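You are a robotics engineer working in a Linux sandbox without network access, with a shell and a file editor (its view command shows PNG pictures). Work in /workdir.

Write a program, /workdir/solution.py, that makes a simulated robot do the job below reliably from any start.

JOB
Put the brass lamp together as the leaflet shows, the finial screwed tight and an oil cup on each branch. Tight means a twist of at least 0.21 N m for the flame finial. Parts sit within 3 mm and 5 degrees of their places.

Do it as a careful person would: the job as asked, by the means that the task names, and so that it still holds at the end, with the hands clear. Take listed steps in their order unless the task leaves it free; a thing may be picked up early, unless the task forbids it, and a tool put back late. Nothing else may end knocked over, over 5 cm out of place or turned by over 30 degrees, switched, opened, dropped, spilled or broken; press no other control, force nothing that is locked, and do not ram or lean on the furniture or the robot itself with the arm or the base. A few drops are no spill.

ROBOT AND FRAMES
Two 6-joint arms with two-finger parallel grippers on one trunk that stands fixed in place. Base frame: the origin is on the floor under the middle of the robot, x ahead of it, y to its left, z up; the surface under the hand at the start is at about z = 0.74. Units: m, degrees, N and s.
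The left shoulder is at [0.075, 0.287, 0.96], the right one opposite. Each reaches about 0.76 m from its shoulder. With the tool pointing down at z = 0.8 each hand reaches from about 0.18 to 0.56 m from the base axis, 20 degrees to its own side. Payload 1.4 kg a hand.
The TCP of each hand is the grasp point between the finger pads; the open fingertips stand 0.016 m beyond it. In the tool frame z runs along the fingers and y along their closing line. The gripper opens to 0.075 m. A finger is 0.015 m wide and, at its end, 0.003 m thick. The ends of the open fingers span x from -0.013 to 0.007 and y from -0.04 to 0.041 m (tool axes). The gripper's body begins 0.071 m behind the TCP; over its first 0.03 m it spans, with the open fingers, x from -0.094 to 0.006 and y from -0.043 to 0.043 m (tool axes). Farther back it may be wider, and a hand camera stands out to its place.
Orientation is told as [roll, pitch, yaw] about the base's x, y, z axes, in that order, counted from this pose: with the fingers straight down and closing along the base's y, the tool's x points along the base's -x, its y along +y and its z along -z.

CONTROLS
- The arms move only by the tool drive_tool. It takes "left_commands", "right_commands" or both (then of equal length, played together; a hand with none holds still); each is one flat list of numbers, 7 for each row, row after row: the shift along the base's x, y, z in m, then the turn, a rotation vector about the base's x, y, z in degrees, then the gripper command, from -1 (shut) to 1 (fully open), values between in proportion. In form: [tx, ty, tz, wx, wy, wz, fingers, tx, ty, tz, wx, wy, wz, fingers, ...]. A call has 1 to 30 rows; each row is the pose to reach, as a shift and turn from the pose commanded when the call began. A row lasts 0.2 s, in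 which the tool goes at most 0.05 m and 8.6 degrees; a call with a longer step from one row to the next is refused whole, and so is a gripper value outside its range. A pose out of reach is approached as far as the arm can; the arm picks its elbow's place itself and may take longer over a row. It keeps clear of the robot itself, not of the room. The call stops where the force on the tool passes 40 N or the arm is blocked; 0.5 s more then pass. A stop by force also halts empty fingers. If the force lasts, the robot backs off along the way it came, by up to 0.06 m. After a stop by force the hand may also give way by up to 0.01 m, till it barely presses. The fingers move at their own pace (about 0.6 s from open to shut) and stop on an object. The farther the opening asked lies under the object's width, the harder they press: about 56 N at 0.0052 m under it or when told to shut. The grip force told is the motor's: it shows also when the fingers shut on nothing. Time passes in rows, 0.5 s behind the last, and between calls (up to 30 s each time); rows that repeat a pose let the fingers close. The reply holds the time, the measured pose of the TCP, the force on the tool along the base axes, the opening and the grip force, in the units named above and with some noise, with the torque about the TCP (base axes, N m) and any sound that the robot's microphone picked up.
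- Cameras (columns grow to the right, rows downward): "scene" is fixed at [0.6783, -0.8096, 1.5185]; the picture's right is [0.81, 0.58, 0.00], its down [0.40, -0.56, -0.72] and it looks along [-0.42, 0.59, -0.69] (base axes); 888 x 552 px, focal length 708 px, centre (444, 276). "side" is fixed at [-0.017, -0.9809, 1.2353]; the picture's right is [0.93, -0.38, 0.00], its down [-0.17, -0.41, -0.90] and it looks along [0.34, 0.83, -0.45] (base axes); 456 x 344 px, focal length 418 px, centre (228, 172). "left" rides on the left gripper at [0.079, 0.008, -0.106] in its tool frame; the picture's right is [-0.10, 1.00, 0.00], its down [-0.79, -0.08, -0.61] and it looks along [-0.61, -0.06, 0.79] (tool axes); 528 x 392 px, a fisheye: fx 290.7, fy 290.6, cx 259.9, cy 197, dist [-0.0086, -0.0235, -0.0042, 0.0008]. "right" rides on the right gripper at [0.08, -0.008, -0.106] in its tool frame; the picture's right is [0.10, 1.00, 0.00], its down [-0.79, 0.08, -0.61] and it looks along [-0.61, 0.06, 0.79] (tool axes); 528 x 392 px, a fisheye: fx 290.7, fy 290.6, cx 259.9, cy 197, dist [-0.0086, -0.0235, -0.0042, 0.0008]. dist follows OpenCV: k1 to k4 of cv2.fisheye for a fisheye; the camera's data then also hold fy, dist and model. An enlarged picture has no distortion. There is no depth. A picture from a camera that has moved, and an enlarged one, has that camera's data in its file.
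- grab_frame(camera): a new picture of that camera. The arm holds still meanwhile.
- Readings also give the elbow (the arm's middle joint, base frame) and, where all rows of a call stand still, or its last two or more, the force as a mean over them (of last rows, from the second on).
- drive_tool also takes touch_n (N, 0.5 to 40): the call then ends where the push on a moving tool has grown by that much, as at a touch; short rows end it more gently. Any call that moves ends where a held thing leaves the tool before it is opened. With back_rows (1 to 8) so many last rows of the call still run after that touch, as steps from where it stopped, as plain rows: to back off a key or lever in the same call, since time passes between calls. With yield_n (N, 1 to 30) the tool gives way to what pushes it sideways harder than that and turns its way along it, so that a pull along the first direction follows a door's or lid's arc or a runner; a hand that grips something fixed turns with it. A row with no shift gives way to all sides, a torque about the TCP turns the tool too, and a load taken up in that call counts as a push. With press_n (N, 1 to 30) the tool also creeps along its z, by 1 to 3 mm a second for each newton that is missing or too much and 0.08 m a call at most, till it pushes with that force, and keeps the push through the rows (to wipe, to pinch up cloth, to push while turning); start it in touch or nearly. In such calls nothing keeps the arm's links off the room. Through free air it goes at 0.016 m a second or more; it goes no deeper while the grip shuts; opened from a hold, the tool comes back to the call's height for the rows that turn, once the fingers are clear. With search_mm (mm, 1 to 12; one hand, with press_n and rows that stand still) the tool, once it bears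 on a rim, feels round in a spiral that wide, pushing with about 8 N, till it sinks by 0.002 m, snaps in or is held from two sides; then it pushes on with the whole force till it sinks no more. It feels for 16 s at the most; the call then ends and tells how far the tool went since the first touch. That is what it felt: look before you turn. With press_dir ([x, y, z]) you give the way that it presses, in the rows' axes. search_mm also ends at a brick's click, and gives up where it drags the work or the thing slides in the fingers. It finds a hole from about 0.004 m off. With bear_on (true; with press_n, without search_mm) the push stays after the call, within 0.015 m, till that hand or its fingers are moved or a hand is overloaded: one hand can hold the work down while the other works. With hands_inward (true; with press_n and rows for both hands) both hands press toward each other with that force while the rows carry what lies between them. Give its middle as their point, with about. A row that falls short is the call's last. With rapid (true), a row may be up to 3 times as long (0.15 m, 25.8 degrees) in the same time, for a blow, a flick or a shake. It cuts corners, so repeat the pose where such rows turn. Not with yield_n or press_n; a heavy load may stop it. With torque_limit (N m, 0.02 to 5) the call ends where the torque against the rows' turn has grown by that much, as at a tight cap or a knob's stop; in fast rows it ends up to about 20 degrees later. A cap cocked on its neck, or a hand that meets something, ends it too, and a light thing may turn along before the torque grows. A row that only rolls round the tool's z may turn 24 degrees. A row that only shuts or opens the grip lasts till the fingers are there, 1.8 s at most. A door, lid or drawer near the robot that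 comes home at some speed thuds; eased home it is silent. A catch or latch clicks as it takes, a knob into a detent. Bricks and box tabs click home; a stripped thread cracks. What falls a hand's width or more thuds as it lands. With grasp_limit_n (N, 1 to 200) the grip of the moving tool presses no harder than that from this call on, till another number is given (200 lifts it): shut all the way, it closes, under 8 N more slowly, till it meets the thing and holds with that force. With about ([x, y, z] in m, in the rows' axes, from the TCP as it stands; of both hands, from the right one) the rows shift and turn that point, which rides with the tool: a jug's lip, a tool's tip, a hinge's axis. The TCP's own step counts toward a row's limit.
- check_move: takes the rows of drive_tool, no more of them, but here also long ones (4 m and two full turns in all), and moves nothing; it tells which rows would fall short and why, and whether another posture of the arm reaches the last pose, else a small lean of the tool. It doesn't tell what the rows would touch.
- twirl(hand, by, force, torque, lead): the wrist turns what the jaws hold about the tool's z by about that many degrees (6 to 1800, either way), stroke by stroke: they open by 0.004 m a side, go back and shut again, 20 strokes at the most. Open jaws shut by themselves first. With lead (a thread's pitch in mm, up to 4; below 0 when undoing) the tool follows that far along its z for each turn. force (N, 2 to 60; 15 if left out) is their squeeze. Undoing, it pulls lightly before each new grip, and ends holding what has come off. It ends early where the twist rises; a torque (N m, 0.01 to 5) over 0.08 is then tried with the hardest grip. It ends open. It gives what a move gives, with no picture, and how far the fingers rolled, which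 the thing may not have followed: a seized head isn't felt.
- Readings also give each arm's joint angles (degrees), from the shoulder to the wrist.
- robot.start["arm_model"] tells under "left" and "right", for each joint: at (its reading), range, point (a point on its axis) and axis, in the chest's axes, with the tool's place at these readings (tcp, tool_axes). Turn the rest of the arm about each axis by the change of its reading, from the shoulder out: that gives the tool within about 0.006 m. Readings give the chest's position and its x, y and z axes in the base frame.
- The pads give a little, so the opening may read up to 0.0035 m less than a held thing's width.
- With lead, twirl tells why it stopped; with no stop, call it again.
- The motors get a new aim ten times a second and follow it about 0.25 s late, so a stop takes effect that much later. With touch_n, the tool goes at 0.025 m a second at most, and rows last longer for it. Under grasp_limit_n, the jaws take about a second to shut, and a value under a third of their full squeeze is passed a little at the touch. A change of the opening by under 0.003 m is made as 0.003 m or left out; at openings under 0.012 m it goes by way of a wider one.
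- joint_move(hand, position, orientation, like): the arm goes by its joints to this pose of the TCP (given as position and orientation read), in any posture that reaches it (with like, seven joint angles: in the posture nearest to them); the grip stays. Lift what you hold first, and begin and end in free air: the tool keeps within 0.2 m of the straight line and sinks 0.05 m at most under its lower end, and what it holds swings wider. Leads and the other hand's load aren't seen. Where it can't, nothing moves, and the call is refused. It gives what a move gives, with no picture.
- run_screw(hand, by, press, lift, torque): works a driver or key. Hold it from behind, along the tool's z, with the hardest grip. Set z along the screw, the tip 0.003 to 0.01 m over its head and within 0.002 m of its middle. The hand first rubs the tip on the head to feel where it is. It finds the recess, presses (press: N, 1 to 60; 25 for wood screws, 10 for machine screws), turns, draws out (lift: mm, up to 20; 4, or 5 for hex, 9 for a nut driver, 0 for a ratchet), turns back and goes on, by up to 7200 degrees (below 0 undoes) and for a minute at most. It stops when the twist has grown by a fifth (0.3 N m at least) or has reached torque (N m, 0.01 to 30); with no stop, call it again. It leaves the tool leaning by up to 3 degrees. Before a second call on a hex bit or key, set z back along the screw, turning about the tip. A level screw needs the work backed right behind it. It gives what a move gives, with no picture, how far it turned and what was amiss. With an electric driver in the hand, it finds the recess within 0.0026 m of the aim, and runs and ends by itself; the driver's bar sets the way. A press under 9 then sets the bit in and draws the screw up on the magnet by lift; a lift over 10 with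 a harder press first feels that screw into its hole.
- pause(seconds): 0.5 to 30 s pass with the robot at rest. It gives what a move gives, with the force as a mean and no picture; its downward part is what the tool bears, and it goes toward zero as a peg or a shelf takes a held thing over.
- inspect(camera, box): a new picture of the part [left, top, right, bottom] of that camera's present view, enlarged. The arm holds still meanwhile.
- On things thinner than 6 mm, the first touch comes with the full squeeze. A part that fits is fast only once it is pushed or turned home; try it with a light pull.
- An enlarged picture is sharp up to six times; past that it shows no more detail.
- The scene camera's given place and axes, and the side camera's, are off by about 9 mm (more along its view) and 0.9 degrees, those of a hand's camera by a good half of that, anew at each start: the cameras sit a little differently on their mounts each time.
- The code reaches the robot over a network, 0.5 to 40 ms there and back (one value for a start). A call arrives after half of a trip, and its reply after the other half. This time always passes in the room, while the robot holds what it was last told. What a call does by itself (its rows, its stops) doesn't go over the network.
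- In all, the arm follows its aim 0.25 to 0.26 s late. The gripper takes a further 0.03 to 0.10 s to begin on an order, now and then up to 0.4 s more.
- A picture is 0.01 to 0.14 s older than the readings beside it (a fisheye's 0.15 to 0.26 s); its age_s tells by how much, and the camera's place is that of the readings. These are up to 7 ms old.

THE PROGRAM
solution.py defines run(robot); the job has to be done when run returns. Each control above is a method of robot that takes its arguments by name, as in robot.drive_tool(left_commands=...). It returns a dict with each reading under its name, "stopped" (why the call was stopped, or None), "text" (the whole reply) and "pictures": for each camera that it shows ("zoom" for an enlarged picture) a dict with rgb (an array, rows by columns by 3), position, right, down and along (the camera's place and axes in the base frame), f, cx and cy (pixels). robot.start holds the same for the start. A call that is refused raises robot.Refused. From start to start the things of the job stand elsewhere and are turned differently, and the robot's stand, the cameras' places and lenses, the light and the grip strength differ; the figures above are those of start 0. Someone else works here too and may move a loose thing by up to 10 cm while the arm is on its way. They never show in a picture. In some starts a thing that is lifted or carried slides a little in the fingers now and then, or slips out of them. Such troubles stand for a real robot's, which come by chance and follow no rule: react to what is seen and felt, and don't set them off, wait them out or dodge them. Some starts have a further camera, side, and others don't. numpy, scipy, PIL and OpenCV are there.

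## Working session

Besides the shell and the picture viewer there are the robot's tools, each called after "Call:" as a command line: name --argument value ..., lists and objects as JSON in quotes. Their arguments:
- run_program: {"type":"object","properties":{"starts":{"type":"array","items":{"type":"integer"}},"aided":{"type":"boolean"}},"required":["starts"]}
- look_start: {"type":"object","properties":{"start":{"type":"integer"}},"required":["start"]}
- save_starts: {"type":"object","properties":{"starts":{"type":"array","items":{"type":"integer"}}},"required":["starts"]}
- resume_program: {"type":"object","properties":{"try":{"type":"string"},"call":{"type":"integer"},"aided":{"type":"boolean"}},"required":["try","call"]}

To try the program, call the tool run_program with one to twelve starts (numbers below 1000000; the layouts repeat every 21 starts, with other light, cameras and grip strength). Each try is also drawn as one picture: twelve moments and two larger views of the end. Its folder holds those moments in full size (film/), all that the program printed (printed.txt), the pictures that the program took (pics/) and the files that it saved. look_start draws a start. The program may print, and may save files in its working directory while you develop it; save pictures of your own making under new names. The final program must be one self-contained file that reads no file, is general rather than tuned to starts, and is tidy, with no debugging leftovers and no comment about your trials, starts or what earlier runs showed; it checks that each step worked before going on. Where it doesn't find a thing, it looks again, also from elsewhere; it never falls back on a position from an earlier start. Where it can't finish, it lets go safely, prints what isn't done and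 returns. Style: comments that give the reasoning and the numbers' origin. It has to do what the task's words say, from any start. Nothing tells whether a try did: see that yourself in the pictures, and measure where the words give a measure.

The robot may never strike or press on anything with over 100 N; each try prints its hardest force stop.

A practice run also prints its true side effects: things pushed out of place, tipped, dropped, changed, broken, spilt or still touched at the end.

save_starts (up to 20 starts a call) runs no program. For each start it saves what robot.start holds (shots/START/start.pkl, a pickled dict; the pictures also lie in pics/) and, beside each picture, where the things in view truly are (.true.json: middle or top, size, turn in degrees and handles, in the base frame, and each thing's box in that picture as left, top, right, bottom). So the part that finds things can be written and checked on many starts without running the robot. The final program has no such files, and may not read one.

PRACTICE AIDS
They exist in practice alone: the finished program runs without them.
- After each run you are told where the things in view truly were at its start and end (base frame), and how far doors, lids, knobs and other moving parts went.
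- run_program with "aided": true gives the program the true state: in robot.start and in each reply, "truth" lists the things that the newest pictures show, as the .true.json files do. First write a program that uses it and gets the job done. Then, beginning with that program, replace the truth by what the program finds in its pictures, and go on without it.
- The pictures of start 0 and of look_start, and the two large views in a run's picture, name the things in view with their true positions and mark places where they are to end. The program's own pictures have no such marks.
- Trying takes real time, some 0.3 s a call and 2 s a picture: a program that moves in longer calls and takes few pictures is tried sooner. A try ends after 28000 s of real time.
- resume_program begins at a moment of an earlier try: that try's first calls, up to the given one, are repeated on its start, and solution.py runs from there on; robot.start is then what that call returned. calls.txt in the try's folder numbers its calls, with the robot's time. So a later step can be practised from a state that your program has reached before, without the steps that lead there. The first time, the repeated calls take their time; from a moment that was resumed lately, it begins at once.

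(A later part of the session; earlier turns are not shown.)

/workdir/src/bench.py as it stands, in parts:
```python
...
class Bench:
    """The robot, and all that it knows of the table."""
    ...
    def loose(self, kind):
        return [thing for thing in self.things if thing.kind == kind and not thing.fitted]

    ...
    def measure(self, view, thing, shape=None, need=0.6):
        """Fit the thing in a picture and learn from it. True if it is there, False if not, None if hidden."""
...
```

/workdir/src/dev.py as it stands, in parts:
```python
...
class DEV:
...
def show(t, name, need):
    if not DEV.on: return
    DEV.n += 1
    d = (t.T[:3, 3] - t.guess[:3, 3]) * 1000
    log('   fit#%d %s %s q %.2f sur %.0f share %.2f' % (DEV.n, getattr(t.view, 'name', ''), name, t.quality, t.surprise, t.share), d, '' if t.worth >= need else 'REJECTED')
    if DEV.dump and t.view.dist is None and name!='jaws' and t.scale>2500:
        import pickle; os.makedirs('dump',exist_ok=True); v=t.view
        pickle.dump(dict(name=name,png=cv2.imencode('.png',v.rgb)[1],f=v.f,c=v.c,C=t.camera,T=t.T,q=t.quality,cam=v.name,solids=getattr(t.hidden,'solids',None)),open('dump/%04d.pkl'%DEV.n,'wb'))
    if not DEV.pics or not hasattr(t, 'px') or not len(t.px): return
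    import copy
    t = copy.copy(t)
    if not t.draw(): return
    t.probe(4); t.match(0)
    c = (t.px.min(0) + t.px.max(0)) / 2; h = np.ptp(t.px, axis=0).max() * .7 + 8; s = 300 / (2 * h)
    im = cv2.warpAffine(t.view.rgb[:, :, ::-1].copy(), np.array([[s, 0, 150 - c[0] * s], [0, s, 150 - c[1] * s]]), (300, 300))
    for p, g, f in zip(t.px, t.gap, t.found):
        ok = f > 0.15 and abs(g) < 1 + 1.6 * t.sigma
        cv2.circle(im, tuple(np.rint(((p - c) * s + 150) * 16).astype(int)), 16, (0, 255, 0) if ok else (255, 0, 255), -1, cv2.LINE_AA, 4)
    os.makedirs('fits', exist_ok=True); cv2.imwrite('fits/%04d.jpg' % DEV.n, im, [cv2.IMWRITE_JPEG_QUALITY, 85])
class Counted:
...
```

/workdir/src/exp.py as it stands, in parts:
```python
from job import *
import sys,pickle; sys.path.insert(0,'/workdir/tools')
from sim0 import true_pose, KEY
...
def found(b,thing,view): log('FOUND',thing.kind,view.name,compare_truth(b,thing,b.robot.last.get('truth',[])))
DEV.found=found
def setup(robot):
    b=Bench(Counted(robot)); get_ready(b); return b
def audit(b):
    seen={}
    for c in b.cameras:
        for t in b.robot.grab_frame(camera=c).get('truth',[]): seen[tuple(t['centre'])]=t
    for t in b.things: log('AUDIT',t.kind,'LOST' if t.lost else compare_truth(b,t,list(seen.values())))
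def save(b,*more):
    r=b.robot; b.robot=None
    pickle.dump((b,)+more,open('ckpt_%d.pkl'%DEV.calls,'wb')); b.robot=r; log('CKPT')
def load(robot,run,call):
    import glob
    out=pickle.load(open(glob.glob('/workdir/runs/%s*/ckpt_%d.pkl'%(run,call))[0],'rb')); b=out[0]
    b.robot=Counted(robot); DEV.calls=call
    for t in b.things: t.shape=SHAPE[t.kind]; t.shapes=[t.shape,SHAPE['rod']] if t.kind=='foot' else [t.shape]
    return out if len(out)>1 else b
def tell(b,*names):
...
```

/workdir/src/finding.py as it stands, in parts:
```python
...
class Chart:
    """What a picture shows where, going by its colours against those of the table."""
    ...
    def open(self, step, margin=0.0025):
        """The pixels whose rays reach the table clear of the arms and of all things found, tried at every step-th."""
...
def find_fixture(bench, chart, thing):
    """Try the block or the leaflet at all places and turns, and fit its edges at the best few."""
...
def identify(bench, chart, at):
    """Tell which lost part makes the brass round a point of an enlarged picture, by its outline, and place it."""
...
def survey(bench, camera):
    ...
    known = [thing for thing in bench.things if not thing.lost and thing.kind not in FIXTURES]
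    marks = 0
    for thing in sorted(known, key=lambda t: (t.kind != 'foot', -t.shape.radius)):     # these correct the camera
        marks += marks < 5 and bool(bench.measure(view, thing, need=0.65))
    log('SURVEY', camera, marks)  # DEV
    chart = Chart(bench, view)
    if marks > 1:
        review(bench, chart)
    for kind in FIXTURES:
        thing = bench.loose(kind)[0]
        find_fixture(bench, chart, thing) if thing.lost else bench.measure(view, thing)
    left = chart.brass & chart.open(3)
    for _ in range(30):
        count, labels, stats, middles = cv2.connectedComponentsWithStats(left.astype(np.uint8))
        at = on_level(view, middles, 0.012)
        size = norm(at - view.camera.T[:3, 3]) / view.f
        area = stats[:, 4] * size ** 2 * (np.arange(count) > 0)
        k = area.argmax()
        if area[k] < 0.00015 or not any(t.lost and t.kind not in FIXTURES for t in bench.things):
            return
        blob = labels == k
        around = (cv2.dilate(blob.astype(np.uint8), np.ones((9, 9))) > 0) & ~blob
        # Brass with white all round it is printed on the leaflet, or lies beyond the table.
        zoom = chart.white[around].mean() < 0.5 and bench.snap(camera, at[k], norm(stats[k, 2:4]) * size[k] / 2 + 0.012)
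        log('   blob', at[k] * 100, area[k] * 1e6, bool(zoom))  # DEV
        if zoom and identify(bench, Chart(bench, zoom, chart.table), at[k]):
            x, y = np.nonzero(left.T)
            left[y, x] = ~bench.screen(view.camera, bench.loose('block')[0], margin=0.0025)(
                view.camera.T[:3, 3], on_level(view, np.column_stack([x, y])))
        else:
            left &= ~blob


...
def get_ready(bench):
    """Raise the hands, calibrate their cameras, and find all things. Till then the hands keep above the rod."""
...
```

View /workdir/v/m.png

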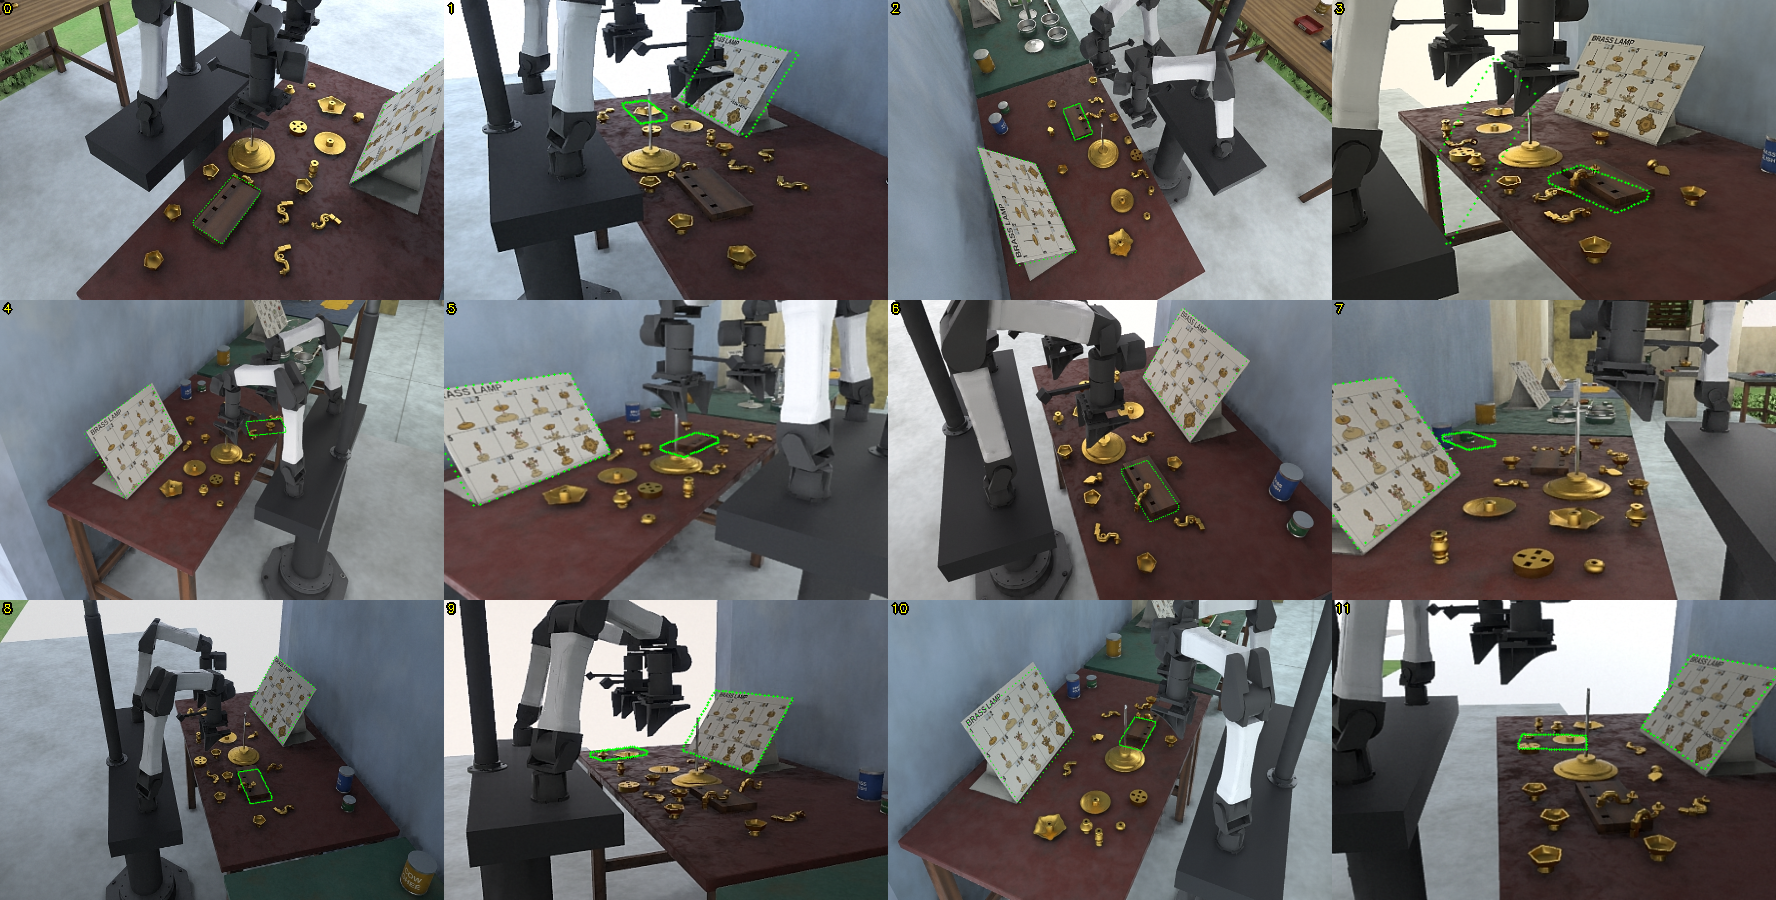

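```bash
cd /workdir/src; python3 - <<'E'
s=open('finding.py').read()
s=s.replace('''    for kind in FIXTURES:
        thing = bench.loose(kind)[0]
        find_fixture(bench, chart, thing) if thing.lost else bench.measure(view, thing)
''','''    if camera in SIDES: DEV.keep(bench, view)  # DEV
    for kind in FIXTURES:
        thing = bench.loose(kind)[0]
        if thing.lost and camera in SIDES:
            find_fixture(bench, chart, thing)
''')
s=s.replace('''        if zoom and identify(bench, Chart(bench, zoom, chart.table), at[k]):''','''        if zoom and DEV.dump: DEV.keep(bench, zoom, chart.table, at[k])  # DEV
        if zoom and identify(bench, Chart(bench, zoom, chart.table), at[k]):''')
open('finding.py','w').write(s)
s=open('exp.py').read()
s=s.replace("DEV.found=found\n",'''DEV.found=found
def keep(b,view,*more):
    if not DEV.dump: return
    import gzip
    r=b.robot; b.robot=None; L=b.lenses; b.lenses=None; lens=[a.lens for a in b.arms]; lv=view.levels; view.levels=[]; rgb=view.rgb; view.rgb=cv2.imencode('.png',rgb)[1]
    for a in b.arms: a.lens=None
    for t in b.things: t.shape=t.shapes=None
    os.makedirs('keep',exist_ok=True); pickle.dump((b,view,r.last.get('truth',[]))+more,open('keep/%s%04d.pkl'%('z' if more else 'o',DEV.calls),'wb'))
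    b.robot=r; b.lenses=L; view.levels=lv; view.rgb=rgb; reshape(b)
    for a,l in zip(b.arms,lens): a.lens=l
def reshape(b):
    for t in b.things: t.shape=SHAPE[t.kind]; t.shapes=[t.shape,SHAPE['rod']] if t.kind=='foot' else [t.shape]
def unkeep(f):
    out=pickle.load(open(f,'rb')); reshape(out[0]); out[1].rgb=cv2.imdecode(out[1].rgb,1); return out
DEV.keep=keep
''').replace("import sys,pickle;","import sys,os,pickle;")
s=s.replace("    for t in b.things: t.shape=SHAPE[t.kind]; t.shapes=[t.shape,SHAPE['rod']] if t.kind=='foot' else [t.shape]\n    return out if","    reshape(b)\n    return out if")
open('exp.py','w').write(s)
s=open('dev.py').read()
s=s.replace("    if DEV.dump and t.view.dist is None","    if DEV.dump==2 and t.view.dist is None")
open('dev.py','w').write(s)
E
cd ..; cat > solution.py <<'E'
import os; os.environ['OMP_NUM_THREADS']=os.environ['OPENBLAS_NUM_THREADS']='1'
import sys; sys.path.insert(0,'/workdir/src')
from exp import *
cv2.setNumThreads(1)
@guarded
def run(robot):
    DEV.dump=1
    b=Bench(Counted(robot))
    try: get_ready(b)
    finally: audit(b)
E
df -h /workdir | tail -1; du -sh runs
```

```text
/dev/vda        252G  3.0G   79G   4% /
1.3G	runs
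```

Call:
run_program --starts '[21,23,26,28]' --aided true

```text
start 21: the program ran to its end; ended at 44 s after 53 calls; force stops 0; side effects: none; picture: runs/025_start21/film.png
truly, at the start (base frame, m): lamp foot middle [0.293, -0.113, 0.849], turned 173.0 degrees; drip dish middle [0.48, 0.073, 0.75], turned -162.0 degrees; stout lamp stem middle [0.252, 0.227, 0.76], turned -108.0 degrees; branch ring middle [0.364, 0.075, 0.749], turned 166.0 degrees; slim lamp stem middle [0.486, -0.074, 0.765], turned 49.0 degrees; star oil bowl middle [0.413, 0.248, 0.753], turned -13.0 degrees; lamp bead middle [0.301, 0.322, 0.747], turned 110.0 degrees; lamp branch middle [0.587, -0.21, 0.748], turned -106.0 degrees; small oil cup middle [0.49, -0.145, 0.754], turned -30.0 degrees; lamp branch middle [0.486, -0.243, 0.748], turned -54.0 degrees; small oil cup middle [0.239, -0.256, 0.754], turned 56.0 degrees; lamp branch middle [0.335, -0.224, 0.753], turned 179.0 degrees; small oil cup middle [0.29, -0.555, 0.754], turned 54.0 degrees; lamp branch middle [0.547, -0.363, 0.748], turned -45.0 degrees; small oil cup middle [0.239, -0.427, 0.754], turned -44.0 degrees; flame finial middle [0.514, 0.255, 0.749], turned 170.0 degrees
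truly, at the end (base frame, m): lamp foot middle [0.293, -0.113, 0.849], turned 173.0 degrees; drip dish middle [0.48, 0.073, 0.75], turned -162.0 degrees; stout lamp stem middle [0.252, 0.227, 0.76], turned -108.0 degrees; branch ring middle [0.364, 0.075, 0.749], turned 166.0 degrees; slim lamp stem middle [0.486, -0.074, 0.765], turned 49.0 degrees; star oil bowl middle [0.413, 0.248, 0.753], turned -13.0 degrees; lamp bead middle [0.301, 0.322, 0.747], turned 110.0 degrees; lamp branch middle [0.587, -0.21, 0.748], turned -106.0 degrees; small oil cup middle [0.49, -0.145, 0.754], turned -30.0 degrees; lamp branch middle [0.486, -0.243, 0.748], turned -54.0 degrees; small oil cup middle [0.239, -0.256, 0.754], turned 56.0 degrees; lamp branch middle [0.335, -0.224, 0.753], turned 179.0 degrees; small oil cup middle [0.29, -0.555, 0.754], turned 54.0 degrees; lamp branch middle [0.547, -0.363, 0.748], turned -45.0 degrees; small oil cup middle [0.239, -0.427, 0.754], turned -44.0 degrees; flame finial middle [0.514, 0.255, 0.749], turned 170.0 degrees

start 23: the program ran to its end; ended at 48 s after 56 calls; force stops 0; side effects: none; picture: runs/025_start23/film.png
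truly, at the start (base frame, m): lamp foot middle [0.45, 0.09, 0.849], turned -90.0 degrees; drip dish middle [0.529, 0.25, 0.75], turned 16.0 degrees; stout lamp stem middle [0.422, 0.359, 0.76], turned -62.0 degrees; branch ring middle [0.405, 0.276, 0.749], turned -38.0 degrees; slim lamp stem middle [0.325, 0.237, 0.765], turned -41.0 degrees; star oil bowl middle [0.548, 0.407, 0.753], turned -98.0 degrees; lamp bead middle [0.332, 0.382, 0.747], turned -39.0 degrees; lamp branch middle [0.337, -0.277, 0.748], turned 28.0 degrees; small oil cup middle [0.62, -0.257, 0.754], turned 172.0 degrees; lamp branch middle [0.439, -0.253, 0.748], turned -2.0 degrees; small oil cup middle [0.583, 0.056, 0.754], turned -63.0 degrees; lamp branch middle [0.343, 0.073, 0.748], turned -93.0 degrees; small oil cup middle [0.336, -0.183, 0.754], turned -86.0 degrees; lamp branch middle [0.389, -0.095, 0.748], turned 131.0 degrees; small oil cup middle [0.727, -0.041, 0.754], turned -44.0 degrees; flame finial middle [0.64, 0.14, 0.749], turned 178.0 degrees
truly, at the end (base frame, m): lamp foot middle [0.45, 0.09, 0.849], turned -90.0 degrees; drip dish middle [0.529, 0.25, 0.75], turned 16.0 degrees; stout lamp stem middle [0.422, 0.359, 0.76], turned -62.0 degrees; branch ring middle [0.405, 0.276, 0.749], turned -38.0 degrees; slim lamp stem middle [0.325, 0.237, 0.765], turned -41.0 degrees; star oil bowl middle [0.548, 0.407, 0.753], turned -98.0 degrees; lamp bead middle [0.332, 0.382, 0.747], turned -39.0 degrees; lamp branch middle [0.337, -0.277, 0.748], turned 28.0 degrees; small oil cup middle [0.62, -0.257, 0.754], turned 172.0 degrees; lamp branch middle [0.439, -0.253, 0.748], turned -2.0 degrees; small oil cup middle [0.583, 0.056, 0.754], turned -63.0 degrees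; lamp branch middle [0.343, 0.073, 0.748], turned -93.0 degrees; small oil cup middle [0.336, -0.183, 0.754], turned -86.0 degrees; lamp branch middle [0.389, -0.095, 0.748], turned 131.0 degrees; small oil cup middle [0.727, -0.041, 0.754], turned -44.0 degrees; flame finial middle [0.64, 0.14, 0.749], turned 178.0 degrees

start 26: the program ran to its end; ended at 47 s after 54 calls; force stops 0; side effects: none; picture: runs/025_start26/film.png
truly, at the start (base frame, m): lamp foot middle [0.528, 0.065, 0.849], turned -97.0 degrees; drip dish middle [0.485, 0.224, 0.75], turned -100.0 degrees; stout lamp stem middle [0.345, 0.487, 0.76], turned 14.0 degrees; branch ring middle [0.317, 0.06, 0.749], turned -8.0 degrees; slim lamp stem middle [0.341, 0.228, 0.765], turned -113.0 degrees; star oil bowl middle [0.437, 0.486, 0.753], turned -176.0 degrees; lamp bead middle [0.624, 0.316, 0.747], turned -127.0 degrees; lamp branch middle [0.588, -0.31, 0.748], turned 19.0 degrees; small oil cup middle [0.463, -0.362, 0.754], turned -148.0 degrees; lamp branch middle [0.47, -0.176, 0.767], turned -10.0 degrees; small oil cup middle [0.399, 0.091, 0.754], turned 98.0 degrees; lamp branch middle [0.635, -0.07, 0.753], turned 11.0 degrees; small oil cup middle [0.348, -0.201, 0.754], turned -109.0 degrees; lamp branch middle [0.345, -0.056, 0.748], turned 129.0 degrees; small oil cup middle [0.41, -0.084, 0.754], turned 33.0 degrees; flame finial middle [0.615, 0.206, 0.749], turned -76.0 degrees
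truly, at the end (base frame, m): lamp foot middle [0.528, 0.065, 0.849], turned -97.0 degrees; drip dish middle [0.485, 0.224, 0.75], turned -100.0 degrees; stout lamp stem middle [0.345, 0.487, 0.76], turned 14.0 degrees; branch ring middle [0.317, 0.06, 0.749], turned -8.0 degrees; slim lamp stem middle [0.341, 0.228, 0.765], turned -113.0 degrees; star oil bowl middle [0.437, 0.486, 0.753], turned -176.0 degrees; lamp bead middle [0.624, 0.316, 0.747], turned -127.0 degrees; lamp branch middle [0.588, -0.31, 0.748], turned 19.0 degrees; small oil cup middle [0.463, -0.362, 0.754], turned -148.0 degrees; lamp branch middle [0.47, -0.176, 0.767], turned -10.0 degrees; small oil cup middle [0.399, 0.091, 0.754], turned 98.0 degrees; lamp branch middle [0.635, -0.07, 0.753], turned 11.0 degrees; small oil cup middle [0.348, -0.201, 0.754], turned -109.0 degrees; lamp branch middle [0.345, -0.056, 0.748], turned 129.0 degrees; small oil cup middle [0.41, -0.084, 0.754], turned 33.0 degrees; flame finial middle [0.615, 0.206, 0.749], turned -76.0 degrees

start 28: the program ran to its end; ended at 71 s after 88 calls; force stops 0; side effects: none; picture: runs/025_start28/film.png
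truly, at the start (base frame, m): lamp foot middle [0.451, 0.046, 0.849], turned -90.0 degrees; drip dish middle [0.547, 0.211, 0.75], turned 8.0 degrees; stout lamp stem middle [0.428, 0.201, 0.76], turned -97.0 degrees; branch ring middle [0.357, 0.25, 0.749], turned -97.0 degrees; slim lamp stem middle [0.375, 0.427, 0.765], turned 56.0 degrees; star oil bowl middle [0.513, 0.491, 0.753], turned 155.0 degrees; lamp bead middle [0.429, 0.378, 0.747], turned -85.0 degrees; lamp branch middle [0.348, 0.174, 0.748], turned -3.0 degrees; small oil cup middle [0.582, 0.074, 0.754], turned 126.0 degrees; lamp branch middle [0.317, -0.197, 0.748], turned -96.0 degrees; small oil cup middle [0.403, -0.185, 0.754], turned -36.0 degrees; lamp branch middle [0.725, -0.071, 0.748], turned -168.0 degrees; small oil cup middle [0.322, -0.015, 0.754], turned 161.0 degrees; lamp branch middle [0.407, -0.289, 0.748], turned 101.0 degrees; small oil cup middle [0.681, -0.191, 0.754], turned 90.0 degrees; flame finial middle [0.531, 0.363, 0.749], turned 166.0 degrees
truly, at the end (base frame, m): lamp foot middle [0.451, 0.046, 0.849], turned -90.0 degrees; drip dish middle [0.547, 0.211, 0.75], turned 8.0 degrees; stout lamp stem middle [0.428, 0.201, 0.76], turned -97.0 degrees; branch ring middle [0.357, 0.25, 0.749], turned -97.0 degrees; slim lamp stem middle [0.375, 0.427, 0.765], turned 56.0 degrees; star oil bowl middle [0.513, 0.491, 0.753], turned 155.0 degrees; lamp bead middle [0.429, 0.378, 0.747], turned -85.0 degrees; lamp branch middle [0.348, 0.174, 0.748], turned -3.0 degrees; small oil cup middle [0.582, 0.074, 0.754], turned 126.0 degrees; lamp branch middle [0.317, -0.197, 0.748], turned -96.0 degrees; small oil cup middle [0.403, -0.185, 0.754], turned -36.0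 degrees; lamp branch middle [0.725, -0.071, 0.748], turned -168.0 degrees; small oil cup middle [0.322, -0.015, 0.754], turned 161.0 degrees; lamp branch middle [0.407, -0.289, 0.748], turned 101.0 degrees; small oil cup middle [0.681, -0.191, 0.754], turned 90.0 degrees; flame finial middle [0.531, 0.363, 0.749], turned 166.0 degrees
```

```bash
cd /workdir; ls; wc -l src/*.py tools/*
```

```text
pics
runs
shots
solution.py
src
start0
tools
v
    203 src/arm.py
     46 src/arm0.py
     95 src/belief.py
    190 src/bench.py
     35 src/dev.py
     14 src/dims.py
    179 src/edges.py
     63 src/exp.py
    256 src/finding.py
    251 src/fit.py
     83 src/grips.py
    214 src/job.py
    142 src/kin.py
     79 src/models.py
    343 src/moves.py
    125 src/plan.py
    193 src/shapes.py
    118 src/space.py
    201 src/turns.py
     44 src/view.py
      0 tools/__pycache__
     32 tools/dbg.py
     50 tools/dry.py
      3 tools/dryall.sh
      4 tools/fits.py
      3 tools/g.sh
    103 tools/kin_old.py
     14 tools/mont.py
     47 tools/parfit.py
      5 tools/pics.py
     17 tools/rect.py
     27 tools/sim0.py
     33 tools/t1.py
     18 tools/t10.py
     40 tools/t2.py
     38 tools/t3.py
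     16 tools/t4.py
     32 tools/t5.py
     17 tools/t6.py
     13 tools/t7.py
     11 tools/t8.py
     18 tools/t9.py
   3415 total
```

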